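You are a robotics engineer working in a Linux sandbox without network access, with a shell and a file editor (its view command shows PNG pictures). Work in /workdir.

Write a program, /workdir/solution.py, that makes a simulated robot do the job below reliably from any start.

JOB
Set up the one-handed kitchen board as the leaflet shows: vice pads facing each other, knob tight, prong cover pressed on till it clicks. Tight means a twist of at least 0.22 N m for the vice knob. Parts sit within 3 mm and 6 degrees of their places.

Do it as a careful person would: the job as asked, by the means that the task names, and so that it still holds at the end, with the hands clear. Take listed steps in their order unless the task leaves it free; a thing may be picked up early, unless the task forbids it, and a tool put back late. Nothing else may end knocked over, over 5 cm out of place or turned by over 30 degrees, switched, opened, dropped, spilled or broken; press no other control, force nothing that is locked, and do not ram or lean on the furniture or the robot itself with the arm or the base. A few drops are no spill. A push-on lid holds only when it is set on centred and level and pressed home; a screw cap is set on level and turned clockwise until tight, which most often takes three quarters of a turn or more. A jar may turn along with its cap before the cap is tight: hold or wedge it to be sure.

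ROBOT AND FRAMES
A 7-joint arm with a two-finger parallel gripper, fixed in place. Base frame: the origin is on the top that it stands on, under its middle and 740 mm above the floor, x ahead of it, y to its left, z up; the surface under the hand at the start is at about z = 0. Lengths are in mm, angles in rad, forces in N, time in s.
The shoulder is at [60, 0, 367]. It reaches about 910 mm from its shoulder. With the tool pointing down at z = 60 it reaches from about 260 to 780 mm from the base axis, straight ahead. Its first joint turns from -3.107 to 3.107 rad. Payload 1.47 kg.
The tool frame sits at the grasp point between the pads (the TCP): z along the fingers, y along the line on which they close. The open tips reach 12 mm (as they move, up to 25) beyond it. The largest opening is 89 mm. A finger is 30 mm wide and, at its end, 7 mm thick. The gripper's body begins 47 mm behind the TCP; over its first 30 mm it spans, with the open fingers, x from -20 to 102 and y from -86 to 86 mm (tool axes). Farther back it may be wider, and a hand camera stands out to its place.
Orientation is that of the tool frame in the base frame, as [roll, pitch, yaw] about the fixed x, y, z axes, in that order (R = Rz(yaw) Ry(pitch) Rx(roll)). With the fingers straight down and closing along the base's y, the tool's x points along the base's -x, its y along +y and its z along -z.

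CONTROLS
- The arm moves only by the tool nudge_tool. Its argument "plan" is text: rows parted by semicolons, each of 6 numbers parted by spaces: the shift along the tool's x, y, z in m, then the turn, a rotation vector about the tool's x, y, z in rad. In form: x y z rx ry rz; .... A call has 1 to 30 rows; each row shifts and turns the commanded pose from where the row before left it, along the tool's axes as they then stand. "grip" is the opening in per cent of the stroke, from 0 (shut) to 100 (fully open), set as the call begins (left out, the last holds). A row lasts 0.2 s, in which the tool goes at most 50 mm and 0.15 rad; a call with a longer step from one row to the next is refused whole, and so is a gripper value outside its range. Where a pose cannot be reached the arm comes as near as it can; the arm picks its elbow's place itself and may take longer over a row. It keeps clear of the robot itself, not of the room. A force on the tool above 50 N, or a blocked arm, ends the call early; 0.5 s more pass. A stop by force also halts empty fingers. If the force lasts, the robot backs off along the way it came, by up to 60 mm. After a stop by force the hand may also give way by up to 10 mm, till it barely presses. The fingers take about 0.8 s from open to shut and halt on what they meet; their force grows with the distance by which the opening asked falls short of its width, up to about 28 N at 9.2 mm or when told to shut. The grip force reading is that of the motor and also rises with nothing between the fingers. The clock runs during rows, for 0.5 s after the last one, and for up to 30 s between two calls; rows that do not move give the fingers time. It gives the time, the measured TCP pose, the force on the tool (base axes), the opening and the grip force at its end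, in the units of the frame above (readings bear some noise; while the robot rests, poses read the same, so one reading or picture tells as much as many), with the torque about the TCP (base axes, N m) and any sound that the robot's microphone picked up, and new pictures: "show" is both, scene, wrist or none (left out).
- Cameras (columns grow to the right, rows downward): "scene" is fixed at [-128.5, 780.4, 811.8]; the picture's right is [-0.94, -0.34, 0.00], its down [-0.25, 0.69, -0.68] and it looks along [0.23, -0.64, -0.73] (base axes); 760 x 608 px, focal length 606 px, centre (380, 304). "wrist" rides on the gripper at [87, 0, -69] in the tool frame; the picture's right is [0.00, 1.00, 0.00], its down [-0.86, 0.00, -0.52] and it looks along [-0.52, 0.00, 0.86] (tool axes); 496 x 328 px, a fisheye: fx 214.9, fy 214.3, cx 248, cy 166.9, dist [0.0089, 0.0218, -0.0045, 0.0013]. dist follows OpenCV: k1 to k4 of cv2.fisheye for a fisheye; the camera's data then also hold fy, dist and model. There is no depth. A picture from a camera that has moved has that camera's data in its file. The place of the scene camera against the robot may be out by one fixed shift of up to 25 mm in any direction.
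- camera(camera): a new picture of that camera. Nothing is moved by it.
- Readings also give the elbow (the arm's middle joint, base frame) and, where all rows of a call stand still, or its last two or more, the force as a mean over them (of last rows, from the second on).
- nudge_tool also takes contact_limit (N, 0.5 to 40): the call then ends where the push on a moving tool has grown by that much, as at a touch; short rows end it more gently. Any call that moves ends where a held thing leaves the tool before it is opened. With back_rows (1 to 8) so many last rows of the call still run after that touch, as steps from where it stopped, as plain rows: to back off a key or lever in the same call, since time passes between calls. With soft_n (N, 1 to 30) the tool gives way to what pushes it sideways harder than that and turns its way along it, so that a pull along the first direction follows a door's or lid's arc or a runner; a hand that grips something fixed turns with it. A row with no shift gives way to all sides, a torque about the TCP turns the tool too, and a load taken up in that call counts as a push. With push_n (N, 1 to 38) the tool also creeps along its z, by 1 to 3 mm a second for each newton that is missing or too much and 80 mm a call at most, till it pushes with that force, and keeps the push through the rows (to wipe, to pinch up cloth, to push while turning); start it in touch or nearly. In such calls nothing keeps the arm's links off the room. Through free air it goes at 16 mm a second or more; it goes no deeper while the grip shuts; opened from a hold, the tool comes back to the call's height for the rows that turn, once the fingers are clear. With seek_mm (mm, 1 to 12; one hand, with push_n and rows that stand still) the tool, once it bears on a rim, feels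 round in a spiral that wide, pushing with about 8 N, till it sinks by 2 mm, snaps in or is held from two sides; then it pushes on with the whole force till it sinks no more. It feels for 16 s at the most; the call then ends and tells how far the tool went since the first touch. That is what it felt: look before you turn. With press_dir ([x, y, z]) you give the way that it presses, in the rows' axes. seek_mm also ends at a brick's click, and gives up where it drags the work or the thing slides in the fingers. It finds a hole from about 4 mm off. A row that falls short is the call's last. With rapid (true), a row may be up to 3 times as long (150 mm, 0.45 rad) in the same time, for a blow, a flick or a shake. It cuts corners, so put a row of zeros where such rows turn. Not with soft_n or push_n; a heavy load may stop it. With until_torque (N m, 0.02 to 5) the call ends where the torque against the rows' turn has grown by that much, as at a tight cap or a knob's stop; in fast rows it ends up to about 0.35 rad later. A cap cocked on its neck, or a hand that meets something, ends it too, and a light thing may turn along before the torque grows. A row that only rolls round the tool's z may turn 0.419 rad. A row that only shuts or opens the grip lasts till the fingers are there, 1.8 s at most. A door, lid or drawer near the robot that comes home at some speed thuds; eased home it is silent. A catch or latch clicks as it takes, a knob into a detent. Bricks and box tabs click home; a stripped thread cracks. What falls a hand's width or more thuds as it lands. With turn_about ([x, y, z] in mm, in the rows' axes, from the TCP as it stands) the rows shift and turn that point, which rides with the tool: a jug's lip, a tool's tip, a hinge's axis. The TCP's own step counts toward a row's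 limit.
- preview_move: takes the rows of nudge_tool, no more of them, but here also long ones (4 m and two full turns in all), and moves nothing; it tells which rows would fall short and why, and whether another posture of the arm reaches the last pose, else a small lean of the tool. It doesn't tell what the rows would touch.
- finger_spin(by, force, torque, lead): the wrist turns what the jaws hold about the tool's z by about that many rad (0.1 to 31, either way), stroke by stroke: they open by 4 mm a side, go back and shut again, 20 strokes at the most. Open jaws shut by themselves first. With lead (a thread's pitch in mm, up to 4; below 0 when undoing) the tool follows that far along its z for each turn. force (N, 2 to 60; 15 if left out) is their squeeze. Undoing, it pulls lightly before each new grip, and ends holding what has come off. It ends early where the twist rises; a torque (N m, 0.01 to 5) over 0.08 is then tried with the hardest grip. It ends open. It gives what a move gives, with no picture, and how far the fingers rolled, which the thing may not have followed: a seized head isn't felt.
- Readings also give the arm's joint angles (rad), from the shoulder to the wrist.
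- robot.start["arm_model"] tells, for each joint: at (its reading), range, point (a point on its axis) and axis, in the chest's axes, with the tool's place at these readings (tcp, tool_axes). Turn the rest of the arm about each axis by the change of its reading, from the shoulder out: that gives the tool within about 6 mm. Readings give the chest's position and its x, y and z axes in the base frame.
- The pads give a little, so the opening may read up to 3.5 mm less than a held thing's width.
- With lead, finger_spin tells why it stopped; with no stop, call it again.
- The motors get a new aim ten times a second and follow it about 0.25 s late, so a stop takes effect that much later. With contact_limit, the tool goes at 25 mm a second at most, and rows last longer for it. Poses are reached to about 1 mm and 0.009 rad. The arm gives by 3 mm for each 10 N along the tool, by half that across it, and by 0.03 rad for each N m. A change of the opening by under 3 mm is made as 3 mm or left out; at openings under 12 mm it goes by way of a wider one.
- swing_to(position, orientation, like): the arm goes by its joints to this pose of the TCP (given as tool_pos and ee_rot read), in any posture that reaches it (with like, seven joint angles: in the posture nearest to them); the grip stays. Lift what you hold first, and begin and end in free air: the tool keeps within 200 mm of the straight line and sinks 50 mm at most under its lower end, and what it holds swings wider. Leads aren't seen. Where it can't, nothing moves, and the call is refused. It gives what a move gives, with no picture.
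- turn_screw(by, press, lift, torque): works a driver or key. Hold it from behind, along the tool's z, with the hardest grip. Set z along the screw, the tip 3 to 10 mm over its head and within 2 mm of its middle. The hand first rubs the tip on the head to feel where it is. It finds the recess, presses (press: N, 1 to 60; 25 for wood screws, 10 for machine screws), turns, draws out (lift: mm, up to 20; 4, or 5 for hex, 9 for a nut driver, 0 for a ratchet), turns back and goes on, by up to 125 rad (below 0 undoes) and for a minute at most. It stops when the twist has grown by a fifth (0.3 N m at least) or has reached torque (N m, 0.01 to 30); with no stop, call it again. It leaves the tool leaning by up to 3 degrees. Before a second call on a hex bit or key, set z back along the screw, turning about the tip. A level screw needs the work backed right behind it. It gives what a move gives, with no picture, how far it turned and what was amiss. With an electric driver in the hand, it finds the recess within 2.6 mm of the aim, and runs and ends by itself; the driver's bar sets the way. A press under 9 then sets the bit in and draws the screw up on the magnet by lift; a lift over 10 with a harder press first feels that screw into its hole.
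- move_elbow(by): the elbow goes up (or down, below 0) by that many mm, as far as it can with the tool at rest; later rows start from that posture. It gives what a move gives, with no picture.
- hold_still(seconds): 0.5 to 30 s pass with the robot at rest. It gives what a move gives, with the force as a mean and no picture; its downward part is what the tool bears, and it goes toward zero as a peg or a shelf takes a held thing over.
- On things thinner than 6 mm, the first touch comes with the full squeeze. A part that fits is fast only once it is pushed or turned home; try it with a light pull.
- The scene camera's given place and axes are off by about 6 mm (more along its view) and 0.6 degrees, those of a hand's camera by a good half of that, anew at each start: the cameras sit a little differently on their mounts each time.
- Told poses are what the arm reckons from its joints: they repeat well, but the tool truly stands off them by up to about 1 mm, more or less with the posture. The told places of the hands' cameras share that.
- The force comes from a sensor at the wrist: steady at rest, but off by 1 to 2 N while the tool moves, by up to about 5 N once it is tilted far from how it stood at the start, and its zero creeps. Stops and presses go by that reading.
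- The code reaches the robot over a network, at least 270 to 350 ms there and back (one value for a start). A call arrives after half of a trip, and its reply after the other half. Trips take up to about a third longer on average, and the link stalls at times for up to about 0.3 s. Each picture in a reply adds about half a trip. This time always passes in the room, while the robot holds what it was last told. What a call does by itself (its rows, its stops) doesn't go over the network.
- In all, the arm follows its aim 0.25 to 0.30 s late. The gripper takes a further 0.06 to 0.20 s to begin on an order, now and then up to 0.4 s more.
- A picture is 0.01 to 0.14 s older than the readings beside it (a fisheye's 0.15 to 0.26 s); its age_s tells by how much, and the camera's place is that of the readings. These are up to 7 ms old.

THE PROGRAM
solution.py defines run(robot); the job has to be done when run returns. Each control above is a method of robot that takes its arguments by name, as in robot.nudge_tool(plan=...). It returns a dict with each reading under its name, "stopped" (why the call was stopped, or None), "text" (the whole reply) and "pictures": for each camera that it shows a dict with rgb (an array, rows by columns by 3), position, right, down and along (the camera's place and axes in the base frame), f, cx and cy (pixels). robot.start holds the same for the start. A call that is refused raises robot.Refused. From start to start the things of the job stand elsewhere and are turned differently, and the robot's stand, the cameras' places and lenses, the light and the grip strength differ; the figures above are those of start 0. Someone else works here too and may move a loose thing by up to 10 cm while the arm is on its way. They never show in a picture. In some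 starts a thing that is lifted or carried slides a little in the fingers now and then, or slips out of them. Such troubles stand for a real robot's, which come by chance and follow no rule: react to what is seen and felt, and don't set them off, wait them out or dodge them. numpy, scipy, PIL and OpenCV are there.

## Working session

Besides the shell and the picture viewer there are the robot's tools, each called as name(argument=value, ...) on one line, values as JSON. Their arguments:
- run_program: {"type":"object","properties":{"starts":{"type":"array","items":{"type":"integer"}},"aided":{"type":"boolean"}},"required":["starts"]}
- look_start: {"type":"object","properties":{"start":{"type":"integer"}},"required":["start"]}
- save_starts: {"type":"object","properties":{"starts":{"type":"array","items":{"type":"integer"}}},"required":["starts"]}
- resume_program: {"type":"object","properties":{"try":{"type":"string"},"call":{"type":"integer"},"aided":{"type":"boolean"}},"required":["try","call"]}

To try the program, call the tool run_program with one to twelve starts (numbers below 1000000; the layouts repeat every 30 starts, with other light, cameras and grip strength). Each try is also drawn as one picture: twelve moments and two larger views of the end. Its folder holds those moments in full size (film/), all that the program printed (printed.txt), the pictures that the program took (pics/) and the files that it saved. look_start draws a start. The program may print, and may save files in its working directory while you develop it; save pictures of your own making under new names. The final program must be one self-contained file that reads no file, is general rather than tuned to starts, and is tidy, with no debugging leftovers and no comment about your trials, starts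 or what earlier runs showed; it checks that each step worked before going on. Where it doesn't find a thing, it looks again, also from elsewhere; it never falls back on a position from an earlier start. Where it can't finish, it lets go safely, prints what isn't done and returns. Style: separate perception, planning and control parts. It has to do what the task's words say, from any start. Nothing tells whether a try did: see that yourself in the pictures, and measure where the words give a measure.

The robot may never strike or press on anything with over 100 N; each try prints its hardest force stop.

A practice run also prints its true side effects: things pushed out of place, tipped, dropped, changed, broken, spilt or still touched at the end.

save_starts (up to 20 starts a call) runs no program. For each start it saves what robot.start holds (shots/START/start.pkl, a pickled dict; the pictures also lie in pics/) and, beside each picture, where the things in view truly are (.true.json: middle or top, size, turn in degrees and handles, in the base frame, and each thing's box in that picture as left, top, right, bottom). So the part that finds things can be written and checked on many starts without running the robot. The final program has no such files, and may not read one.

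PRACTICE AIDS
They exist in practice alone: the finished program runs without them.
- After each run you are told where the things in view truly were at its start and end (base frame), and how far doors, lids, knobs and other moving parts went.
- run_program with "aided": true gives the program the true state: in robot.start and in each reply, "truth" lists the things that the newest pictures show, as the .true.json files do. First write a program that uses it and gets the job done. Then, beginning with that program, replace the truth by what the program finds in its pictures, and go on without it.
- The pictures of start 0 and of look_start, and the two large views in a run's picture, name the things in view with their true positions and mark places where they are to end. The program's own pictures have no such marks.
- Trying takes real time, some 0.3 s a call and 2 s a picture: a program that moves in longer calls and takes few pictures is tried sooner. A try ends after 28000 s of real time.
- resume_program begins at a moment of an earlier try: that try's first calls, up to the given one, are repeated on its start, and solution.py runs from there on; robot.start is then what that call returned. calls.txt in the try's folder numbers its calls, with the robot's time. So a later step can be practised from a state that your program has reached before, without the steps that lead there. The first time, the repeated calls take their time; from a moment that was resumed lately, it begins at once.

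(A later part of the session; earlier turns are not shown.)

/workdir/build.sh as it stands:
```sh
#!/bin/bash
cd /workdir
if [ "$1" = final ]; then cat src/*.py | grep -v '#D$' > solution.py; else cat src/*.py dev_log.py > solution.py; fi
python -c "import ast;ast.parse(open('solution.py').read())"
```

```bash
cd /workdir; cat src/i_worker.py src/h_arm.py
```

```text
# =============================================================================
# Control: looking, travelling and handling
# =============================================================================

DRAG_FORCE = 7.0


class Worker:
    """Looks at things, takes them up and lets them go, and keeps the known world up to date."""

    def __init__(self, robot):
        self.arm, self.world = Arm(robot), World()
        self.planner = Planner(self.world)
        self.held, self.width, self.in_hand = None, 0.0, np.eye(4)
        self.down, self.unsure = UP, False

    # ---- travelling

    @property
    def cloud(self):
        hand = hand_cloud(round(self.arm.opening))
        return hand if self.held is None else np.concatenate([hand, carry(self.in_hand, self.held.kind.cloud)])

    @property
    def obstacles(self):
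        return [UNKNOWN_ROOM] if self.world.board is None else self.world.solids()

    def rise(self):
        hover = hover_pose(self.arm.pose, self.cloud, self.obstacles)
        if hover[2, 3] > self.arm.pose[2, 3] + 4 and carry(self.arm.pose, self.cloud)[:, 2].min() < HOVER + 40:
            self.arm.line(hover, 8)
            self.feel_load()

    def path_to(self, q):
        start, cloud, obstacles = self.arm.joints, self.cloud, self.obstacles + [LAYER]
        return (plan_path(start, q, cloud, obstacles) or plan_path(start, q, cloud, obstacles, 12)
                or route_over(start, q, cloud, obstacles))

    def unfold(self):
        """Get out of a cramped posture: lift the hand straight up as far as there is room, and the elbow too."""
        poses = shifted(self.arm.pose, np.outer(np.arange(0, max(1, 330 - self.arm.pose[2, 3]), 10), UP))
        gaps = clearance(self.obstacles + STAND, carry(poses, self.cloud), 12).min(-1)
        self.arm.line(poses[np.logical_and.accumulate(gaps > gaps[0] - 1).sum() - 1], 5, contact_limit=10)
        self.arm.raise_elbow()
        self.feel_load()
        log('   unfolded', self.arm.joints, self.arm.pose[:3, 3], self.arm.reply['elbow'])  #D

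    def travel(self, q):
        """Go to a posture by a clear path; False where there is none or the arm does not follow it."""
        self.rise()
        path = self.path_to(q)
        if path is None:
            log('   no path', self.arm.joints, q)  #D
            self.unfold()
            path = self.path_to(q)
        for corner in path or ():
            for posture in between(self.arm.joints, corner, Arm.SWING_STEP):
                arrived = self.arm.swing(posture)
                self.feel_load()
                if not arrived:
                    log('   did not arrive', posture, self.arm.joints, self.arm.reply['text'][:500].replace('\n', ' '))  #D
                    return False
        return path is not None

    def fly_over(self, tool, posture):
        """Travel to above a tool pose, in a posture from which the arm can go straight down to it."""
        hover = hover_pose(tool, self.cloud, self.obstacles)
        q, cost = best_postures(hover[None], self.obstacles, posture)
        if not (np.isfinite(cost[0]) and self.travel(q[0]) and self.arm.reaches(tool)):
            log('   not reached:', self.arm.preview(tool), self.arm.joints, posture, hover[:3, 3], self.arm.reply['text'][:400].replace('\n', ' '))  #D
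            self.planner.vetoes.append(tool)
            raise OutOfReach('the arm cannot go down there')

    def descend(self, tool, above=0.0):
        """Go down to a pose, or to some height above it, through what should be free air."""
        goal = shifted(tool, above * UP)
        self.arm.settle(shifted(tool, (self.arm.pose[2, 3] - tool[2, 3]) * UP), 1.5)
        arrived = self.arm.line(goal, 3.0, contact_limit=8)
        self.feel_load()
        if not arrived and self.arm.pose[2, 3] > goal[2, 3] + 2:
            self.planner.vetoes.append(tool)
            raise Setback('something is in the way')
        self.arm.settle(goal)

    # ---- looking

    def view(self):
        picture = self.arm.picture()
        view = View(picture, self.arm.pose, self.arm.opening, self.world.calibration)
        if self.held is not None:
            view.load = placed(self.held.kind.solids, view.tool @ self.in_hand)
        return view

    def views_from(self, postures):
        return [self.view() for q in postures if self.travel(q)]

    def look_at(self, place, count, distance=190, without=(), views=()):
        """The given views and some more of a place, from other sides."""
        taken = [unit(place - view.eye) for view in views]
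        postures = viewpoints(place, distance, count, self.arm.joints, self.cloud, self.obstacles,
                              self.world.occluders(without), taken)
        return list(views) + self.views_from(postures)

    def follow_board(self, views):
        """Make sure of the board's place; where it is no longer there, search for it from higher up."""
        if views and self.world.track_board(views, views[-1].load):
            return
        views = self.look_at(self.world.board[:3, 3], 3, 330)
        if not views or not (self.world.track_board(views) or self.world.find_board(views)):
            raise Setback('the board is not in sight')
        self.world.find_leaflet(views)
        raise Setback('the board has moved')

    # ---- taking up and letting go

    def feel_load(self):
        """Notice when the fingers have shut on nothing."""
        if self.held is not None and (self.arm.opening < self.width - 5.5 or self.arm.said('left the tool')):
            log('LOST', self.held.kind.name, self.arm.opening, self.arm.pose[:3, 3])  #D
            self.held = None
            self.world.last_lost = self.arm.pose[:3, 3] * (1, 1, 0)
            raise Setback('the part slipped out')

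    def see_load(self, view):
        """Refit the held part's pose in the hand; True where it has slid."""
        self.feel_load()
        before = self.in_hand
        self.in_hand, agreement = self.world.fit_held(self.held.kind, before, view, self.down)
        self.down, slid = -view.tool[2, :3], not np.allclose(self.in_hand, before, atol=1e-3)
        log('   in hand a%.2f' % agreement, offset(self.in_hand, before) if slid else '')  #D
        if agreement < 0:
            raise Setback('the part sits badly in the fingers')
        self.unsure |= slid
        return slid

    def take_hold(self, thing, plan, views):
        """Make sure from above that a part still lies where it was seen, and grip it. No grasp is tried twice."""
        kind, thing.pose = thing.kind, plan.poses[0]
        self.fly_over(thing.pose @ plan.hold, plan.postures[0])
        self.planner.vetoes.append(thing.pose @ plan.hold)
        view = self.view()
        fresh = self.world.judge(kind, thing.pose, FLAT * (0.05, 0.05, 1, 1, 1, 0.05), None, [view], [thing])
        log('   pre-grasp q%.2f a%.2f' % (fresh.quality, fresh.agreement), offset(fresh.pose, thing.pose))  #D
        faded = fresh.belief < 0.6 * thing.belief and fresh.quality < 0.7
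        if faded or np.linalg.norm(fresh.middle - thing.middle) > 3.5:
            raise Setback('the part is no longer where it was')
        thing.pose = self.world.judge(kind, thing.pose, FLAT, None, views + [view], [thing]).pose
        self.descend(thing.pose @ plan.hold)
        before = self.arm.pose
        self.arm.grip(0)
        log('   gripped', self.arm.opening, self.arm.reply['gripper_force'], offset(self.arm.pose, thing.pose @ plan.hold), self.arm.force)  #D
        if not plan.width - 5 < self.arm.opening < plan.width + 2:
            raise Setback('the fingers did not close on the part')
        self.world.things.remove(thing)
        self.held, self.width, self.in_hand = thing, plan.width, squared(inverse(before) @ thing.pose, plan.hold)
        self.down, self.unsure = -before[2, :3], False

    def drag_out(self, thing, tool, shift, posture):
        """Press on a part that the fingers cannot get round, and draw it into the open."""
        arm = self.arm
        log('drag', tool[:3, 3], tool[:3, 2], shift)  #D
        arm.grip(0)
        self.fly_over(shifted(tool, shift), posture)
        self.descend(shifted(tool, shift))
        self.planner.vetoes.append(tool)
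        deepest = min(PRESS_GAP + 16, carry(tool, hand_cloud(0))[:, 2].min() - thing.lowest - 2)
        if arm.line(tool, 4, contact_limit=6) and not arm.line(shifted(tool, -deepest * UP), 0.9, contact_limit=3):
            log('   pressed', offset(arm.pose, tool), arm.force)  #D
            start = arm.pose
            arm.run([Arm.STILL] * 3 + arm.rows_to(shifted(start, shift), 4.5), contact_limit=DRAG_FORCE + 14,
                    push_n=DRAG_FORCE, press_dir=(-start[2, :3]).tolist())
            log('   dragged', offset(arm.pose, tool), arm.force, arm.reply['text'][-200:].replace('\n', ' '))  #D
            thing.pose = shifted(thing.pose, (arm.pose - start)[:3, 3] * (1, 1, 0))
        arm.line(shifted(arm.pose, (tool[2, 3] - arm.pose[2, 3]) * UP))
        arm.line(shifted(tool, shift), 4, contact_limit=12)
        self.rise()

    def push_out(self, thing, tool, shift, posture):
        """Go down behind a part that the fingers cannot get round, and push it into the open."""
        arm = self.arm
        log('push', tool[:3, 3], tool[:3, 2], shift)  #D
        arm.grip(0)
        self.fly_over(tool, posture)
        self.descend(tool)
        self.planner.vetoes.append(tool)
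        arm.line(shifted(tool, shift), 3, contact_limit=6)
        log('   pushed', offset(arm.pose, tool), arm.force)  #D
        thing.pose = shifted(thing.pose, (arm.pose - tool)[:3, 3] * (1, 1, 0) - PRESS_GAP * unit(shift))
        arm.line(shifted(arm.pose, -2 * PRESS_GAP * unit(shift)), 4, contact_limit=6)
        self.rise()

    def let_go(self, play=PLAY):
        thing, self.held = self.held, None
        thing.pose = self.arm.pose @ self.in_hand
        self.world.things.append(thing)
        self.arm.grip(self.width + play)
        self.rise()
        return thing

    def touch_down(self, tool, force, beyond=0.0):
        """Sink slowly towards a pose until the hand presses with a force.

        Gives how far above the pose it ends, and whether something clicked.
        """
        unloaded = self.arm.force
        self.arm.line(shifted(tool, -(beyond + force / Arm.STIFFNESS) * UP), 0.9, contact_limit=force)
        above, clicked = self.arm.pose[2, 3] - tool[2, 3], self.arm.said('snap', 'click')
        log('   touch', offset(self.arm.pose, tool), self.arm.force - unloaded, self.arm.said('snap', 'click'))  #D
        self.arm.ease(unloaded)
        return above, clicked

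    @property
    def grip(self):
        return Grip(self.width, inverse(self.in_hand)[None], np.zeros(1))

    def lay_down(self, pose=None):
        """Set the held part on the free table; in a given pose if that can be done."""
        for _ in range(7):
            plan = self.planner.putting_away(self.held, self.grip, pose)
            if plan is None:
                break
            pose = plan.poses[0]
            tool = pose @ plan.hold
            try:
                self.fly_over(tool, plan.postures[0])
            except OutOfReach:
                continue
            if self.see_load(self.view()):
                continue
            self.descend(tool, 8)
            if self.see_load(self.view()):
                continue
            self.touch_down(tool, 3.5, beyond=3)
            self.let_go(WIDE_PLAY)
            return
        raise Setback('the part cannot be laid down as it is held')

    def free_hand(self):
        """After a setback: get clear, and set down whatever the hand holds."""
        for plan_it in (True, True, False):
            try:
                if self.held is None and self.arm.pose[2, 3] < HOVER and self.arm.opening < self.width + 3:
                    self.arm.grip(self.arm.opening + PLAY)
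                self.rise()
                if self.held is not None and plan_it:
                    self.lay_down()
                elif self.held is not None:
                    self.drop_gently()
                return
            except Setback:
                log('   free_hand:', __import__('sys').exc_info()[1])  #D
                continue

    def drop_gently(self):
        """Lower a part whose pose in the hand is unsure onto a free spot until it touches, and open."""
        spots = self.planner.free_spots(self.held)
        tools = frame(spots[:, None] + (0, 0, 40), about(UP, spread(PI, PI / 4)) @ POINTING_DOWN).reshape(-1, 4, 4)
        q, cost = best_postures(tools, self.obstacles)
        cost -= 0.1 * clearance(self.obstacles + STAND, carry(tools, hand_cloud(FULL_OPENING))).min(-1, initial=60)
        if len(tools):
            self.fly_over(tools[cost.argmin()], q[cost.argmin()])
        lowest = shifted(self.arm.pose, (tip_depth(self.width) + 3 - self.arm.pose[2, 3]) * UP)
        self.arm.line(lowest, 1.5, contact_limit=4)
        self.let_go(WIDE_PLAY)


# =============================================================================
# Control: the arm
# =============================================================================

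class Setback(Exception):
    """A move did not go as planned; the step looks again and starts anew."""


class OutOfReach(Setback):
    """The arm cannot go down to a pose that the planner took for reachable."""


class Arm:
    """The robot's controls in terms of poses in the base frame."""

    STILL = np.zeros(6)
    STIFFNESS = 3.5
    SWING_STEP = np.array([0.9, 0.6, 0.7, 0.6, 0.8, 0.7, 1.6])

    def __init__(self, robot):
        self.robot = robot
        self.take(robot.start)

    def take(self, reply):
        self.reply = reply
        self.pose = frame(reply['tool_pos'], Rotation.from_euler('xyz', reply['ee_rot']).as_matrix())
        self.joints = np.array(reply['joint angles'], float)
        self.force = np.array(reply.get('mean force', reply['ft_force']), float)
        self.moment = np.array(reply['moment'], float)
        self.opening = float(np.clip(reply['grip_width'], 0, FULL_OPENING))

    def said(self, *words):
        return any(word in self.reply['text'] for word in words)

    @property
    def cut_short(self):
        return bool(self.reply.get('stopped')) or self.said('stopped in', 'out of reach')

    def rows_to(self, target, step, turn=0.12):
        """Rows for a straight move from the present pose."""
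        change = offset(target, self.pose)
        n = int(max(1, np.ceil(np.linalg.norm(change[:3]) / step), np.ceil(np.linalg.norm(change[3:]) / turn)))
        axes = nudged(self.pose, np.outer(np.arange(n) / n, change))[:, :3, :3]
        return list(np.hstack([change[:3] @ axes / 1000, change[3:] @ axes]) / n)

    @staticmethod
    def text(rows):
        return ';'.join(' '.join('%.6f' % value for value in row) for row in rows)

    def run(self, rows, **options):
        """Run rows; False where they were cut short."""
        for first in range(0, len(rows), 30):
            self.take(self.robot.nudge_tool(plan=self.text(rows[first:first + 30]), **options))
            if self.cut_short:
                log('   cut:', (self.reply.get('stopped') or str([l for l in self.reply['text'].split('\n') if 'stop' in l or 'reach' in l]))[:70], self.pose[:3, 3], self.force)  #D
                return False
        return True

    def line(self, target, step=20.0, **options):
        return self.run(self.rows_to(target, step), **options)

    def settle(self, target, tolerance=0.25):
        """Take out what the arm falls short of a pose by."""
        for _ in range(4):
            miss = offset(target, self.pose)
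            if np.linalg.norm(miss[:2]) < tolerance and abs(miss[2]) < 2 * tolerance and np.abs(miss[3:]).max() < 0.005:
                return
            if not self.line(target, 5):
                return

    def roll(self, angle, step=0.4, lead=0.0, **options):
        """Turn about the tool's z, advancing by lead for each turn."""
        n = int(np.ceil(abs(angle) / step))
        return self.run([np.array([0, 0, lead / (2000 * PI), 0, 0, 1]) * angle / n for _ in range(n)], **options)

    def preview(self, target):
        change = offset(target, self.pose) @ np.kron(np.eye(2), self.pose[:3, :3])
        return self.robot.preview_move(plan=self.text([change * (1e-3, 1e-3, 1e-3, 1, 1, 1)]))['text']

    def reaches(self, target):
        """Whether a straight move gets to a pose."""
        return 'fall short' not in self.preview(target)

    def could_reach(self, target):
        """Whether any posture holds the tool at a pose."""
        text = self.preview(target)
        return 'fall short' not in text or 'another posture' in text

    def ease(self, unloaded):
        """Rise until the hand no longer presses down."""
        for _ in range(3):
            load = self.force[2] - unloaded[2]
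            if load > 2.5:
                self.line(shifted(self.pose, (load - 1) / self.STIFFNESS * UP))

    def grip(self, opening):
        self.run([self.STILL], grip=float(np.clip(100 * opening / 89, 0, 100)))

    def swing(self, q, splits=2):
        """Go to a posture by the joints; False where the tool did not get there."""
        pose = tool_pose(q)
        try:
            self.take(self.robot.swing_to(position=pose[:3, 3].tolist(), like=q.tolist(),
                                          orientation=Rotation.from_matrix(pose[:3, :3]).as_euler('xyz').tolist()))
        except self.robot.Refused:
            log('refused', self.joints, q, __import__('sys').exc_info()[1])  #D
            if splits:
                return self.swing((self.joints + q) / 2, splits - 1) and self.swing(q, splits - 1)
            if self.reaches(pose):
                self.line(pose, 5, contact_limit=15)
        return np.linalg.norm(self.pose[:3, 3] - pose[:3, 3]) < 8

    def raise_elbow(self):
        with contextlib.suppress(self.robot.Refused):
            self.take(self.robot.move_elbow(by=300))

    def picture(self):
        self.run([self.STILL], show='wrist')
        return self.reply['pictures']['wrist']
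```

```bash
cd /workdir; ls runs | tail -30; grep -n "drag\|LOST\|====\|SETBACK" runs/038_start56/log0.txt | head -60; awk -F' ' '{print}' runs/038_start56/calls.txt | head -3; cat mkres.py; cat dev_drop2.py
```

```text
034_start5
035_start1
035_start4
035_start8
035_start9
036_start4
037_start42
037_start43
037_start44
037_start45
037_start46
037_start47
037_start48
037_start49
037_start50
037_start51
037_start52
037_start53
038_start54
038_start55
038_start56
038_start57
038_start58
038_start59
038_start60
038_start61
038_start62
038_start63
038_start64
038_start65
14:  50    90  19 ==== step short bread guard
31:  93   207  28 ==== step long bread guard
54: 148   314  39 ==== step prong holder
60: 173   365  43 LOST prong holder 0.0 [355.  201.6 125.5]
61: 173   365  43 SETBACK the part slipped out 
62: 173   365  43 ==== step prong holder
79: 214   444  53 ==== step prong cover
85: 240   498  57 LOST prong cover 0.0 [382.8 264.7 134.1]
86: 240   498  57 SETBACK the part slipped out 
87: 240   498  57 ==== step prong cover
94: 264   540  65 drag [435.543 163.398  75.434] [ 0.  0. -1.] [ -3.133 -23.795   0.   ]
97: 274   572  65    dragged [  0.857 -20.798  -1.234   0.011  -0.01   -0.001] [-0.4  3.  12.1]  elbow: [200.0, 49.0, 625.2] joints allow a turn about the tool's z of: [4.887, -2.793] chest position: [-0.1, 0.0, 366.9] chest axes: [[1.0, 0.0, 0.0002], [0.0, 1.0, 0.0001], [-0.0002, -0.0001, 1.0]]
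98: 277   576  65 ==== step prong cover
103: 296   612  71 drag [435.741 157.795  75.789] [ 0.  0. -1.] [ -3.133 -23.795   0.   ]
106: 307   648  71    dragged [  0.059 -20.495  -1.589   0.008  -0.007  -0.001] [-0.5  3.3 12.4] ] elbow: [198.9, 52.0, 625.2] joints allow a turn about the tool's z of: [1.92, -5.934] chest position: [-0.1, 0.0, 366.9] chest axes: [[1.0, 0.0, 0.0002], [0.0, 1.0, 0.0001], [-0.0002, -0.0001, 1.0]]
107: 310   652  71 ==== step prong cover
112: 327   684  77 drag [426.777 151.719  75.473] [ 0.  0. -1.] [  3.133 -23.795   0.   ]
115: 339   723  77    dragged [  7.623 -21.219   0.727   0.007  -0.013   0.   ] [1.7 1.8 8.9] -0.328] elbow: [197.2, 44.1, 626.9] joints allow a turn about the tool's z of: [4.189, -3.491] chest position: [-0.0, 0.0, 366.9] chest axes: [[1.0, 0.0, 0.0001], [0.0, 1.0, 0.0], [-0.0001, 0.0, 1.0]]
116: 342   727  77 ==== step prong cover
121: 363   764  83 drag [424.988 148.586  75.305] [-0. -0. -1.] [  3.133 -23.795   0.   ]
124: 374   803  83    dragged [  7.512 -20.186  -0.905   0.01   -0.009   0.006] [-0.4  3.7 12.3]  elbow: [197.9, 44.0, 627.1] joints allow a turn about the tool's z of: [5.061, -2.618] chest position: [-0.1, 0.0, 366.9] chest axes: [[1.0, 0.0, 0.0002], [0.0, 1.0, 0.0001], [-0.0002, -0.0001, 1.0]]
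125: 377   807  83 ==== step prong cover
130: 395   839  89 drag [424.426 144.214  75.175] [-0. -0. -1.] [  3.133 -23.795   0.   ]
133: 406   877  89    dragged [  5.874 -20.814  -0.775   0.012  -0.004   0.008] [-0.5  3.2 12. ]  elbow: [198.1, 39.0, 628.0] joints allow a turn about the tool's z of: [5.061, -2.618] chest position: [-0.1, 0.0, 366.9] chest axes: [[1.0, 0.0, 0.0002], [0.0, 1.0, 0.0001], [-0.0002, -0.0001, 1.0]]
134: 409   881  89 ==== step prong cover
139: 427   913  95 drag [424.92  135.759  75.312] [-0. -0. -1.] [  3.133 -23.795   0.   ]
142: 434   948  95    dragged [  6.78  -21.759   0.988   0.012  -0.012   0.004] [ 1.2  1.5 10.9]  -0.48] elbow: [195.1, 35.9, 630.1] joints allow a turn about the tool's z of: [4.363, -3.316] chest position: [-0.0, 0.0, 366.9] chest axes: [[1.0, 0.0, 0.0002], [0.0, 1.0, 0.0], [-0.0002, 0.0, 1.0]]
143: 437   953  95 ==== step prong cover
148: 455   984 101 drag [440.424 130.444  75.536] [ 0.  0. -1.] [ -6.265 -47.589   0.   ]
151: 463  1024 101    dragged [ -5.224 -46.744   0.364   0.003  -0.004  -0.003] [-0.6 -1.1  4.9] -1.344] elbow: [196.0, 28.9, 630.1] joints allow a turn about the tool's z of: [5.236, -2.618] chest position: [-0.0, 0.0, 366.9] chest axes: [[1.0, 0.0, 0.0001], [0.0, 1.0, 0.0], [-0.0001, 0.0, 1.0]]
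152: 466  1028 101 ==== step prong cover
160: 516  1113 114 drag [439.337 129.849  75.679] [ 0. -0. -1.] [ -4.699 -35.692   0.   ]
163: 523  1146 114    dragged [ -0.937 -34.949   1.621   0.01   -0.013   0.004] [ 0.2 -0.1  8.1] -0.754] elbow: [196.0, 32.1, 630.0] joints allow a turn about the tool's z of: [4.712, -3.142] chest position: [-0.0, 0.0, 366.9] chest axes: [[1.0, 0.0, 0.0001], [0.0, 1.0, 0.0], [-0.0001, 0.0, 1.0]]
164: 526  1151 114 ==== step prong cover
169: 546  1187 120 drag [436.    123.019  75.584] [-0.  0. -1.] [ -3.133 -23.795   0.   ]
172: 557  1222 120    dragged [ -0.5   -19.919  -1.684   0.011  -0.005   0.002] [-1.9  3.3 11.5]  1.496] elbow: [197.9, 36.9, 628.0] joints allow a turn about the tool's z of: [2.443, -5.411] chest position: [-0.0, 0.0, 366.9] chest axes: [[1.0, 0.0, 0.0002], [0.0, 1.0, 0.0], [-0.0002, 0.0, 1.0]]
173: 560  1226 120 ==== step prong cover
178: 577  1258 126 drag [434.974 114.444  75.644] [ 0. -0. -1.] [ -6.265 -47.589   0.   ]
181: 587  1293 126    dragged [ -3.974 -46.744   0.756   0.002  -0.001   0.004] [-0.9 -1.1  5.7]  2.157] elbow: [191.9, 28.2, 631.9] joints allow a turn about the tool's z of: [1.745, -6.109] chest position: [-0.0, 0.0, 366.9] chest axes: [[1.0, 0.0, 0.0001], [0.0, 1.0, 0.0], [-0.0001, 0.0, 1.0]]
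182: 590  1297 126 ==== step prong cover
189: 627  1362 137 drag [429.166 113.152  75.508] [ 0. -0. -1.] [  3.133 -23.795   0.   ]
192: 640  1404 137    dragged [  4.834 -22.552   0.992   0.009  -0.005  -0.   ] [-3.4  1.9 12.3]  1.426] elbow: [194.1, 32.9, 631.1] joints allow a turn about the tool's z of: [2.443, -5.411] chest position: [-0.1, 0.0, 366.9] chest axes: [[1.0, 0.0, 0.0002], [0.0, 1.0, 0.0], [-0.0002, 0.0, 1.0]]
193: 643  1408 137 ==== step prong cover
199: 669  1454 145 drag [438.241 108.152  75.398] [-0.  0. -1.] [ -3.133 -23.795   0.   ]
202: 681  1489 145    dragged [  0.459 -21.652   2.102   0.011  -0.011   0.003] [-1.7  2.6 12.5] -0.956] elbow: [196.0, 29.2, 629.9] joints allow a turn about the tool's z of: [4.887, -2.967] chest position: [-0.1, 0.0, 366.9] chest axes: [[1.0, 0.0, 0.0002], [0.0, 1.0, 0.0], [-0.0002, 0.0, 1.0]]
203: 684  1493 145 ==== step prong cover
208: 704  1529 151 drag [429.584  96.061  75.609] [ 0. -0. -1.] [  3.133 -23.795   0.   ]
211: 715  1568 151    dragged [  6.416 -20.961   1.791   0.008  -0.009   0.006] [-1.5  2.5 11.4] -1.031] elbow: [194.1, 23.9, 632.0] joints allow a turn about the tool's z of: [4.887, -2.793] chest position: [-0.1, 0.0, 366.9] chest axes: [[1.0, 0.0, 0.0002], [0.0, 1.0, 0.0], [-0.0002, 0.0, 1.0]]
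212: 718  1572 151 ==== step prong cover
219: 753  1633 161 drag [434.022  89.339  75.582] [ 0. -0. -1.] [ -3.916 -29.743   0.   ]
222: 764  1669 161    dragged [ -3.322 -28.439  -0.982   0.007  -0.003  -0.001] [-4.1  1.4 10.7]  1.204] elbow: [194.1, 23.9, 631.9] joints allow a turn about the tool's z of: [2.618, -5.061] chest position: [-0.1, 0.0, 366.9] chest axes: [[1.0, 0.0, 0.0001], [0.0, 1.0, 0.0], [-0.0001, 0.0, 1.0]]
223: 767  1673 161 ==== step prong cover
236: 821  1784 172 ==== step prong cover
249: 872  1886 183 ==== step prong cover
266: 923  1988 194 ==== step fixed vice jaw
275: 950  2053 200 ==== step fixed vice jaw
291: 997  2144 209 ==== step sliding vice jaw
296:1018  2192 213 SETBACK the fingers did not close on the part 
297:1020  2196 213 ==== step sliding vice jaw
312:1079  2314 224 ==== step vice knob
1 1.4 s nudge_tool
2 3.8 s swing_to
3 6.3 s swing_to
import sys,base64
from rv import *
s=load(sys.argv[1])[int(sys.argv[2])]
st=dict(cal=s['cal'],board=s['board'],leaflet=s['leaflet'],things=s['things'])
print('''
def _survey(self):
    s = _pickle.loads(__import__('base64').b64decode(%r))
    w = self.world; vars(w.calibration).update(s['cal']); w.board = s['board']; w.leaflet = s['leaflet']; self.board_origin = w.board[:3, 3]
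    for k, p, seat in s['things']:
        t = Thing(list(KIT)[k], p, 1, .8, 1000); t.seat = seat; w.things.append(t)
        if seat is not None:
            self.done[min(range(len(STEPS)), key=lambda i: np.linalg.norm(STEPS[i].seat[:3, 3] - seat[:3, 3]) + 1000 * (STEPS[i].kind is not t.kind))] = t
Job.survey = _survey
''' % base64.b64encode(pickle.dumps(st)))


_dropped = []
_insert = Job.insert
def _drop_first(self, step):
    key = [k for k, s in enumerate(STEPS) if s is step][0]
    if _dropped.count(key) >= DROPS.get(key, 0):
        return _insert(self, step)
    _dropped.append(key)
    w, arm = self.world, self.arm
    rng = np.random.default_rng(int(abs(w.board[0, 3] * 977 + w.board[1, 3] * 131)) + key + 17 * len(_dropped))
    here, seat = (arm.pose @ self.in_hand)[:3, 3], (w.board @ step.seat)[:3, 3]
    on_board = rng.random() < 0.35
    for n in range(400):
        place = (here + rng.uniform(0.2, 1.0) * (seat - here) + rng.normal(size=3) * 25) * (1, 1, 0)
        gap = min(clearance(w.solids(), place + 10 * UP), clearance(STAND, place + 80 * UP))
        if not (w.support(place) > 25 if on_board and n < 200 else -5 < gap < 25):
            continue
        axes = about(UP, rng.uniform(-1, 1)) @ arm.pose[:3, :3]
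        tool = frame(place + 40 * UP - axes @ self.held.kind.middle(self.in_hand), axes)
        tool = hover_pose(tool, self.cloud, self.obstacles)
        q, cost = best_postures(tool[None], self.obstacles, arm.joints, 0.1)
        if np.isfinite(cost[0]) and clearance(self.obstacles + STAND, carry(tool, self.cloud)).min() > 13:
            self.travel(q[0])
            log('TESTDROP', self.held.kind.name, place.round(), round(float(gap)))
            arm.grip(self.width + 12)
            arm.grip(0)
            self.feel_load()
    return _insert(self, step)
Job.insert = _drop_first

def _work(self):
    self.survey()
    for index in DROPS:
        while index not in self.done and self.attempts[index] < CAP:
            self.perform(index)
Job.work = _work
```

```bash
cd /workdir; sed -n 79,96p runs/038_start56/log0.txt | cut -c1-200; awk '$2>=490 && $2<=545' runs/038_start56/calls.txt | tr '\n' ';'
```

```text
 214   444  53 ==== step prong cover
 225   466  56 admit prong cover [334.4 599.8  17.8] [-0. -0.  1.] q0.92 a0.67 p9881
 225   466  56    ends 0.61
 226   469  56 plan True c1.9 w48 [334 600  42] tilt0 [346 185  71] tilt0
 230   477  57    pre-grasp q1.00 a0.88 [-0.053 -0.12  -0.059 -0.    -0.     0.   ]
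 236   489  57    gripped 47.3 27.5 [-0.222  0.241 -0.001 -0.002  0.001 -0.005] [-0.3   0.03  0.46]
 240   498  57 LOST prong cover 0.0 [382.8 264.7 134.1]
 240   498  57 SETBACK the part slipped out 
 240   498  57 ==== step prong cover
 241   500  57 search [383. 265.   0.] ['prong cover']
 245   506  59 admit prong cover [435.9 163.2  23.7] [ 1. -0. -0.] q0.97 a0.87 p2338
 257   526  62 admit prong cover [435.5 163.4  23.4] [ 1.  0. -0.] q0.95 a0.78 p9286
 257   526  62    ends -0.25
 264   540  65 board 0.97 336 0.97 [-0.312 -0.032 -0.16  -0.     0.     0.001]
 264   540  65 inspect prong holder q0.86 a0.45 [-0.108  0.781 -0.387 -0.002 -0.008 -0.   ]
 264   540  65 drag [435.543 163.398  75.434] [ 0.  0. -1.] [ -3.133 -23.795   0.   ]
 273   570  65    cut: stopped in row 8: the force on the tool changed by as much as was aske [436.6 163.3  71.2] [-0.5 -0.1  1. ]
 273   570  65    pressed [ 1.057 -0.098 -4.234 -0.002 -0.    -0.004] [-0.5 -0.1  1. ]
258 492.3 s nudge_tool;259 494.2 s swing_to;260 496.0 s swing_to;261 497.6 s swing_to;262 499.7 s nudge_tool;263 501.2 s swing_to;264 502.2 s nudge_tool;265 505.1 s swing_to;266 506.2 s nudge_tool;267 508.2 s nudge_tool;268 511.0 s swing_to;269 512.1 s nudge_tool;270 514.2 s swing_to;271 516.2 s swing_to;272 518.2 s swing_to;273 519.5 s swing_to;274 520.6 s nudge_tool;275 522.2 s swing_to;276 523.9 s swing_to;277 525.4 s swing_to;278 526.5 s nudge_tool;279 529.2 s swing_to;280 530.3 s nudge_tool;281 532.9 s swing_to;282 534.0 s nudge_tool;283 536.8 s swing_to;284 539.3 s swing_to;285 540.4 s nudge_tool;
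```

```bash
cd /workdir; ./build.sh; python mkres.py 038_start56 60 >> solution.py; tail -12 solution.py | cut -c1-150
```

```text
        fin(); log('END cpu %.0f' % _time.process_time(), job.world.board[:3, 3] if job.world.board is not None else '')
    job.finish = finish

def _survey(self):
    s = _pickle.loads(__import__('base64').b64decode(b'gASVXw0AAAAAAAB9lCiMA2NhbJR9lCiMB25vbWluYWyUjBZudW1weS5fY29yZS5tdWx0aWFycmF5lIwMX3JlY29uc3RydWN
    w = self.world; vars(w.calibration).update(s['cal']); w.board = s['board']; w.leaflet = s['leaflet']; self.board_origin = w.board[:3, 3]
    for k, p, seat in s['things']:
        t = Thing(list(KIT)[k], p, 1, .8, 1000); t.seat = seat; w.things.append(t)
        if seat is not None:
            self.done[min(range(len(STEPS)), key=lambda i: np.linalg.norm(STEPS[i].seat[:3, 3] - seat[:3, 3]) + 1000 * (STEPS[i].kind is not t.kind))]
Job.survey = _survey
```

resume_program(try="038_start56", call=266)

```text
start 56: the program ran to its end; ended at 2403 s after 914 calls; force stops 0; side effects: none; picture: runs/039_start56/film.png
truly, at the start (base frame, mm): long bread guard middle [67.0, 312.0, 17.0], turned -135.0 degrees; short bread guard middle [205.0, 543.0, 17.0], turned 43.0 degrees; prong holder middle [402.0, 361.0, 23.0], turned 23.0 degrees; fixed vice jaw middle [483.0, 454.0, 10.0], turned 99.0 degrees; sliding vice jaw middle [429.0, -308.0, 17.0], turned 141.0 degrees; jar peg middle [296.0, -218.0, 27.0], turned 73.0 degrees; jar peg middle [202.0, -422.0, 27.0], turned 87.0 degrees; prong cover middle [334.0, 599.0, 19.0], turned 69.0 degrees; vice knob middle [439.0, -177.0, 14.0], turned -58.0 degrees; leaflet middle [555.0, 137.0, 133.0], turned -88.0 degrees; one-handed kitchen board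 middle [290.0, 90.0, 26.0], turned -90.0 degrees; parts block middle [265.0, 390.0, 10.0], turned -90.0 degrees
truly, at the end (base frame, mm): long bread guard middle [196.0, 175.0, 32.0], turned -90.0 degrees; short bread guard middle [245.0, 245.0, 32.0], turned 180.0 degrees; fixed vice jaw middle [349.0, -58.0, 39.0], turned -180.0 degrees; sliding vice jaw middle [350.0, 46.0, 45.0], turned -91.0 degrees; jar peg middle [282.0, 43.0, 41.0], turned 118.0 degrees; jar peg middle [242.0, -26.0, 41.0], turned 12.0 degrees; jar peg middle [202.0, 43.0, 41.0], turned -169.0 degrees; prong cover middle [344.0, 185.0, 48.0], turned 51.0 degrees; vice knob middle [349.0, 70.0, 53.0], turned -14.0 degrees; one-handed kitchen board middle [289.0, 90.0, 26.0], turned -90.0 degrees; leaflet middle [555.0, 137.0, 133.0], turned -88.0 degrees; parts block middle [215.0, -195.0, 10.0], turned -90.0 degrees; parts block middle [265.0, 390.0, 10.0], turned -90.0 degrees
The board is set up.
```

```bash
cd /workdir; cut -c1-170 runs/039_start56/log0.txt | grep -v "board 0\|^.\{14\} *ends" | head -150
```

```text
   0   506   0 ==== step prong cover
  12   526   3 admit prong cover [435.8 163.4  23.3] [ 1.  0. -0.] q0.94 a0.78 p9274
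  12   526   3 push [435.311 204.9    33.243] [ 0.272  0.209 -0.939] [ -3.655 -27.76    0.   ]
  22   556   3    pushed [ -3.911 -28.3     0.257   0.001  -0.001   0.006] [-0.6  0.5  1.6]
  24   560   3 ==== step prong cover
  38   585   6 admit prong cover [436.6 138.9  23.4] [ 1. -0.  0.] q0.95 a0.87 p9131
  53   613  11 inspect prong holder q0.87 a0.48 [-0.178  0.64  -0.555  0.004 -0.004 -0.   ]
  53   613  11 push [435.527 177.255  33.217] [ 0.595 -0.247 -0.765] [-13.011 -31.412   0.   ]
  63   647  11    pushed [-13.727 -31.655  -0.217  -0.002  -0.001  -0.001] [-0.4  0.5  1.7]
  65   651  11 ==== step prong cover
  77   674  14 admit prong cover [431.8 108.9  23.3] [ 1. -0.  0.] q0.93 a0.89 p9282
  84   687  17 inspect prong holder q0.70 a0.60 [-0.526 -0.16   7.487 -0.03   0.521 -0.   ]
  84   687  17 ==== step prong holder
  93   703  20 admit prong holder [345.2 185.4  36.8] [-0.16  0.47  0.87] q0.67 a0.76 p5754
  99   714  22 plan True c3.9 w40 [346 171  63] tilt15 [346 185  59] tilt15
 104   724  23    pre-grasp q0.78 a0.66 [ 0.253 -0.247 -0.166  0.     0.     0.001]
 110   735  23    gripped 39.2 27.8 [-0.425  0.039  0.519  0.001 -0.002 -0.007] [ 0.16 -0.19  0.18]
 115   744  24    in hand a0.51 
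 118   751  25    in hand a0.51 
 118   751  25 board 1.0 87 0.99 [-0.35  -0.175  0.012  0.     0.    -0.   ]
 122   756  25    lined up [ 0.562 -0.892 14.946  0.002 -0.005  0.001]
 123   761  25    cut: stopped in row 22: the force on the tool changed by as much as was ask [346.8 185.3  58.4] [0.2 1.  0.9]
 123   761  25    touch [ 0.162 -0.092  0.446 -0.008  0.005  0.001] [0.4 0.7 1.2] False
 129   772  27 inspect prong holder q0.91 a0.54 [ 0.523 -0.359 -0.354 -0.01  -0.007 -0.   ]
 129   772  27 ==== step prong cover
 140   791  30 admit prong cover [431.6 108.6  23.4] [ 1. -0. -0.] q0.94 a0.82 p9436
 148   806  33 inspect prong holder q0.90 a0.42 [ 0.421 -0.093 -0.342 -0.007 -0.    -0.   ]
 148   806  33 push [426.287 149.283  29.259] [ 0.  0. -1.] [  3.655 -27.76    0.   ]
 157   838  33    pushed [  3.313 -27.183  -0.059   0.002  -0.004  -0.001] [-0.5  2.   2.7]
 159   843  33 ==== step prong cover
 170   860  36 admit prong cover [435.   89.1  23.3] [ 1.  0. -0.] q0.94 a0.83 p8774
 178   878  39 inspect prong holder q0.88 a0.47 [ 0.343 -0.424 -0.264  0.001 -0.016 -0.   ]
 178   878  39 push [440.312 129.705  29.259] [ 0.  0. -1.] [ -3.655 -27.76    0.   ]
 184   912  39    pushed [ -3.412 -27.705   0.841   0.     -0.      0.   ] [-0.3  0.1  0.3]
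 186   916  39 ==== step prong cover
 196   932  42 admit prong cover [431.3  70.4  23.5] [1. 0. 0.] q0.94 a0.84 p8763
 204   948  45 inspect prong holder q0.90 a0.47 [ 0.347 -0.46  -0.291  0.002 -0.013 -0.   ]
 204   948  45 push [436.659 111.038  29.259] [ 0.  0. -1.] [ -5.221 -39.658   0.   ]
 214   987  45    pushed [ -4.359 -39.038   0.141  -0.002   0.     -0.004] [-0.4  1.2  1.9]
 216   991  45 ==== step prong cover
 225  1008  48 admit prong cover [428.2  39.5  23.3] [ 1. -0. -0.] q0.89 a0.85 p8254
 233  1022  51 inspect prong holder q0.94 a0.44 [ 0.388 -0.082 -0.441 -0.003 -0.     0.   ]
 233  1022  51 push [422.412  83.093  29.259] [ 0.  0. -1.] [  3.655 -27.76    0.   ]
 239  1054  51    pushed [  3.488 -28.093  -0.059  -0.004   0.004  -0.002] [-0.7  0.2  0.7]
 241  1058  51 ==== step prong cover
 250  1074  54 admit prong cover [432.4  22.7  23.5] [ 1. -0. -0.] q0.90 a0.85 p9025
 258  1089  57 inspect prong holder q0.91 a0.43 [ 0.267 -0.242 -0.35   0.001 -0.005  0.   ]
 258  1089  57 push [427.08   63.375  29.259] [ 0.  0. -1.] [  3.655 -27.76    0.   ]
 268  1127  57    pushed [  3.92  -27.175   0.441   0.004  -0.006   0.004] [-1.1  1.6  3.4]
 270  1132  57 ==== step prong cover
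 281  1150  60 admit prong cover [435.4   3.9  23.3] [ 1. -0.  0.] q0.97 a0.86 p9140
 289  1165  63 inspect prong holder q0.90 a0.43 [ 0.317 -0.191 -0.413  0.004  0.003 -0.   ]
 289  1165  63 push [430.033  44.531  29.259] [ 0.  0. -1.] [  16.968 -128.888    0.   ]
 296  1206  63    cut: stopped in row 17: the force on the tool changed by as much as was ask [436.2   0.3  29.3] [-0.9  0.1  0.4]
 296  1206  63    pushed [  6.167 -44.231   0.041   0.001   0.      0.001] [-0.9  0.1  0.4]
 298  1210  63 ==== step prong cover
 309  1228  66 admit prong cover [440.2 -34.4  23.4] [ 1. -0. -0.] q0.95 a0.86 p8994
 325  1256  71 inspect prong holder q0.88 a0.44 [ 0.52  -0.362 -0.274  0.     0.007 -0.   ]
 325  1256  71 push [445.951   9.239  29.259] [ 0.  0. -1.] [-12.269 -93.196   0.   ]
 335  1304  71    pushed [-10.851 -91.639   0.741  -0.004  -0.002   0.005] [-0.9  1.6  2.7]
 337  1309  71 ==== step prong cover
 345  1323  74 admit prong cover [ 428.5 -114.2   23.5] [ 1.  0. -0.] q0.96 a0.83 p8355
 353  1339  77 inspect prong holder q0.90 a0.49 [ 0.218 -0.299 -0.464  0.002  0.004 -0.   ]
 354  1343  77 plan False c6.6 w48 [ 425 -103   44] tilt47 [ 71 537  29] tilt45
 358  1351  78    pre-grasp q1.00 a0.84 [ 0.667 -0.246  0.023 -0.     0.     0.004]
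 364  1364  78    gripped 47.3 27.0 [-0.364 -0.017  0.186  0.009  0.004 -0.005] [-1.01  1.48  1.25]
 370  1377  79    in hand a0.98 
 373  1385  80    in hand a0.98 
 374  1389  80    cut: stopped in row 13: the force on the tool changed by as much as was ask [ 71.1 536.4  29.2] [-1.8 -0.9  0.8]
 374  1389  80    touch [-0.299  0.113 -0.03  -0.002 -0.003  0.002] [-0.01  0.21  0.63] False
 376  1394  80 ==== step prong cover
 388  1414  83 admit prong cover [ 71.  557.4  17.7] [ 0. -0.  1.] q0.98 a0.66 p9903
 397  1431  86 inspect prong holder q0.89 a0.44 [ 0.49  -0.303 -0.456 -0.01   0.004  0.   ]
 398  1434  86 plan True c2.0 w48 [ 71 557  42] tilt0 [345 185  71] tilt0
 401  1441  87    pre-grasp q1.00 a0.87 [ 0.44   0.497 -0.003  0.    -0.    -0.   ]
 410  1457  87    gripped 47.3 26.7 [-0.342  0.031  0.548  0.006  0.002 -0.   ] [-1.42 -0.07  0.72]
 414  1466  88    in hand a0.76 
 416  1470  89    in hand a0.78 
 420  1474  89    lined up [-0.662  0.726 36.04  -0.001  0.002  0.003]
 422  1486  89    HEARD heard: snap
 422  1486  89    touch [ 1.038  1.226 -2.66   0.006 -0.005  0.   ] [-2.5 -1.6 18.5] True
 430  1498  91 board 1.0 134 1.0 [-0.315 -0.331 -0.081  0.    -0.    -0.001]
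 430  1498  91 inspect prong cover q1.00 a0.73 [ 0.035 -0.588 -0.323  0.004  0.006  0.   ]
 430  1498  91 ==== step fixed vice jaw
 441  1517  94 admit fixed vice jaw [488.8 454.5   7.5] [-0. -1. -0.] q0.89 a0.69 p10204
 442  1524  94 plan False c1.6 w76 [489 455  22] tilt0 [ 72 557  22] tilt0
 445  1532  95    pre-grasp q0.98 a0.81 [ 0.021  0.14  -0.047  0.    -0.    -0.002]
 451  1545  95    gripped 75.9 27.9 [ 0.734  0.561  0.096 -0.004 -0.003  0.003] [-1.59  0.    1.05]
 454  1551  96    in hand a0.65 
 464  1567  97    in hand a0.66 
 465  1571  97    cut: stopped in row 12: the force on the tool changed by as much as was ask [ 72.4 557.8  21.2] [-1.7  0.2  1.2]
 465  1571  97    touch [ 0.042 -0.074 -0.402  0.002  0.003 -0.   ] [-0.18  0.14  0.94] False
 467  1575  97 ==== step fixed vice jaw
 477  1594 100 admit fixed vice jaw [ 72.  557.1   7.3] [-0. -1.  0.] q0.95 a0.60 p9982
 478  1598 100 plan True c3.5 w76 [ 76 567  26] tilt30 [351 -76  54] tilt60
 481  1603 101    pre-grasp q0.90 a0.82 [ 1.068 -0.17  -0.187  0.     0.     0.001]
 487  1616 101    gripped 75.9 27.5 [-0.074  0.56  -0.111  0.004  0.006  0.002] [-1.29  0.95  1.19]
 488  1618 101    cut: stopped in row 8: the held thing left the tool; the commanded pose is  [ 75.9 567.3  80.1] [-1.7  1.3  0.7]
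 488  1618 101 LOST fixed vice jaw 35.6 [ 75.9 567.3  80.1]
 488  1618 101 SETBACK the part slipped out 
 490  1622 101 ==== step fixed vice jaw
 491  1624 101 search [ 76. 567.   0.] ['fixed vice jaw']
 495  1630 103 admit fixed vice jaw [ 86.3 593.2   7.6] [ 0. -1. -0.] q0.96 a0.69 p3164
 504  1647 106 admit fixed vice jaw [ 86.  593.5   7.6] [-0. -1.  0.] q0.96 a0.64 p11810
 505  1655 106 plan False c1.6 w76 [ 86 593  22] tilt0 [ 72 557  22] tilt0
 508  1662 107    pre-grasp q0.99 a0.86 [ 0.049  0.029 -0.11   0.     0.     0.003]
 511  1672 107    gripped 0.0 21.1 [-0.491 -0.302  2.452  0.002 -0.002 -0.006] [-1.13 -0.71  4.15]
 511  1672 107 SETBACK the fingers did not close on the part 
 513  1677 107 ==== step fixed vice jaw
 523  1696 110 admit fixed vice jaw [  2.7 542.5   7.2] [-0.   -1.   -0.01] q0.87 a0.77 p7153
 533  1720 113 admit fixed vice jaw [  2.5 542.8   7.8] [ 0. -1.  0.] q0.91 a0.75 p9908
 534  1724 113 plan True c3.5 w76 [  2 554  26] tilt30 [351 -76  54] tilt60
 538  1731 114    pre-grasp q0.97 a0.85 [ 0.873  0.342 -0.331  0.     0.    -0.002]
 544  1745 114    gripped 75.9 28.2 [ 0.39   0.051 -0.003 -0.002 -0.005  0.007] [-1.28  0.93  1.41]
 551  1760 115    in hand a0.46 
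 551  1760 115 board 1.0 78 1.0 [-1.044 -0.171 -0.156 -0.    -0.     0.003]
 557  1770 116    in hand a0.44 
 557  1770 116 board 1.0 64 1.0 [-0.    -0.029 -0.334 -0.    -0.     0.   ]
 561  1775 116    lined up [-0.369 -0.592 16.405 -0.006 -0.003 -0.002]
 562  1780 116    cut: stopped in row 24: the force on the tool changed by as much as was ask [349.7 -75.8  55.1] [-1.9 -2.6  1.3]
 562  1780 116    touch [-0.269 -0.192  0.605 -0.003 -0.002  0.003] [ 0.7 -2.1  1. ] False
 569  1792 118 inspect fixed vice jaw q0.87 a0.58 [-0.29  -0.229  0.169 -0.019 -0.002  0.002]
 569  1792 118 ==== step sliding vice jaw
 579  1810 121 admit sliding vice jaw [ 414.7 -296.6   11.8] [-0.  0.  1.] q0.92 a0.80 p19458
 580  1816 121 plan True c1.8 w34 [ 420 -301   28] tilt0 [350  34  55] tilt0
 586  1827 122    pre-grasp q0.97 a0.70 [-0.534  0.221 -0.119 -0.    -0.     0.001]
 592  1840 122    gripped 34.1 27.7 [-0.423  0.553  0.102  0.005 -0.004  0.001] [-1.45  0.14  0.92]
 596  1849 123    in hand a0.64 
 596  1849 123 board 1.0 86 1.0 [ 0.782  0.09   0.448 -0.     0.    -0.005]
 601  1856 124    in hand a0.68 
 601  1856 124 board 1.0 102 1.0 [ 0.077  0.416  0.072  0.    -0.     0.002]
 605  1861 124    lined up [ 0.419 -0.364 26.134 -0.001 -0.002  0.005]
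 607  1870 124    cut: stopped in row 5: the force on the tool changed by as much as was aske [351.1  34.2  55.7] [-2.2 -0.2  1.3]
 607  1870 124    touch [0.519 0.336 0.334 0.005 0.005 0.001] [-0.9 -0.7  1.1] False
 611  1874 124    recentred [ 0.419 -0.064  0.434  0.001  0.001 -0.007] [-2.  -0.3  1.3]
 616  1883 126 board 1.0 141 1.0 [-0.121 -0.408  0.049  0.    -0.    -0.002]
 616  1883 126 inspect sliding vice jaw q0.95 a0.48 [-0.     0.411  0.002  0.002  0.006 -0.009]
 616  1883 126 ==== step vice knob
 627  1905 129 admit vice knob [ 439.2 -177.5   17.6] [ 0. -0.  1.] q0.88 a0.69 p4733
 628  1908 129 plan True c2.0 w35 [ 439 -177   37] tilt0 [350  70  77] tilt0
 633  1916 130    pre-grasp q0.92 a0.66 [-0.089  0.185 -0.012 -0.    -0.     0.   ]
 640  1930 130    gripped 35.6 28.2 [ 0.33   0.282 -0.505 -0.004 -0.001 -0.001] [-1.6   0.27  1.  ]
 643  1938 131    in hand a0.63 
 649  1947 132    in hand a0.62 
 649  1947 132 board 1.0 26 1.0 [-0.105  0.271  0.028 -0.     0.    -0.   ]
 653  1952 132    lined up [ 0.424  1.108 13.334  0.003  0.001  0.005]
 654  1954 132    cut: stopped in row 8: the force on the tool changed by as much as was aske [349.8  70.6  83.9] [-1.5 -0.2  1.4]
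 654  1954 132    touch [-0.176  0.208  7.134 -0.004 -0.004  0.005] [-0.2 -0.5  0.9] False
 654  1954 132    rolls -2.6 2.5 [ 0.065  0.106  0.152  2.848 -0.113  0.192  0.056] [-0.04 -0.23 -0.02]
 655  1960 132    stroke 2.3 0.0 [ 2.7 -1.8 -4.2] [ 0.9  0.4 -0.5] 7.1
```

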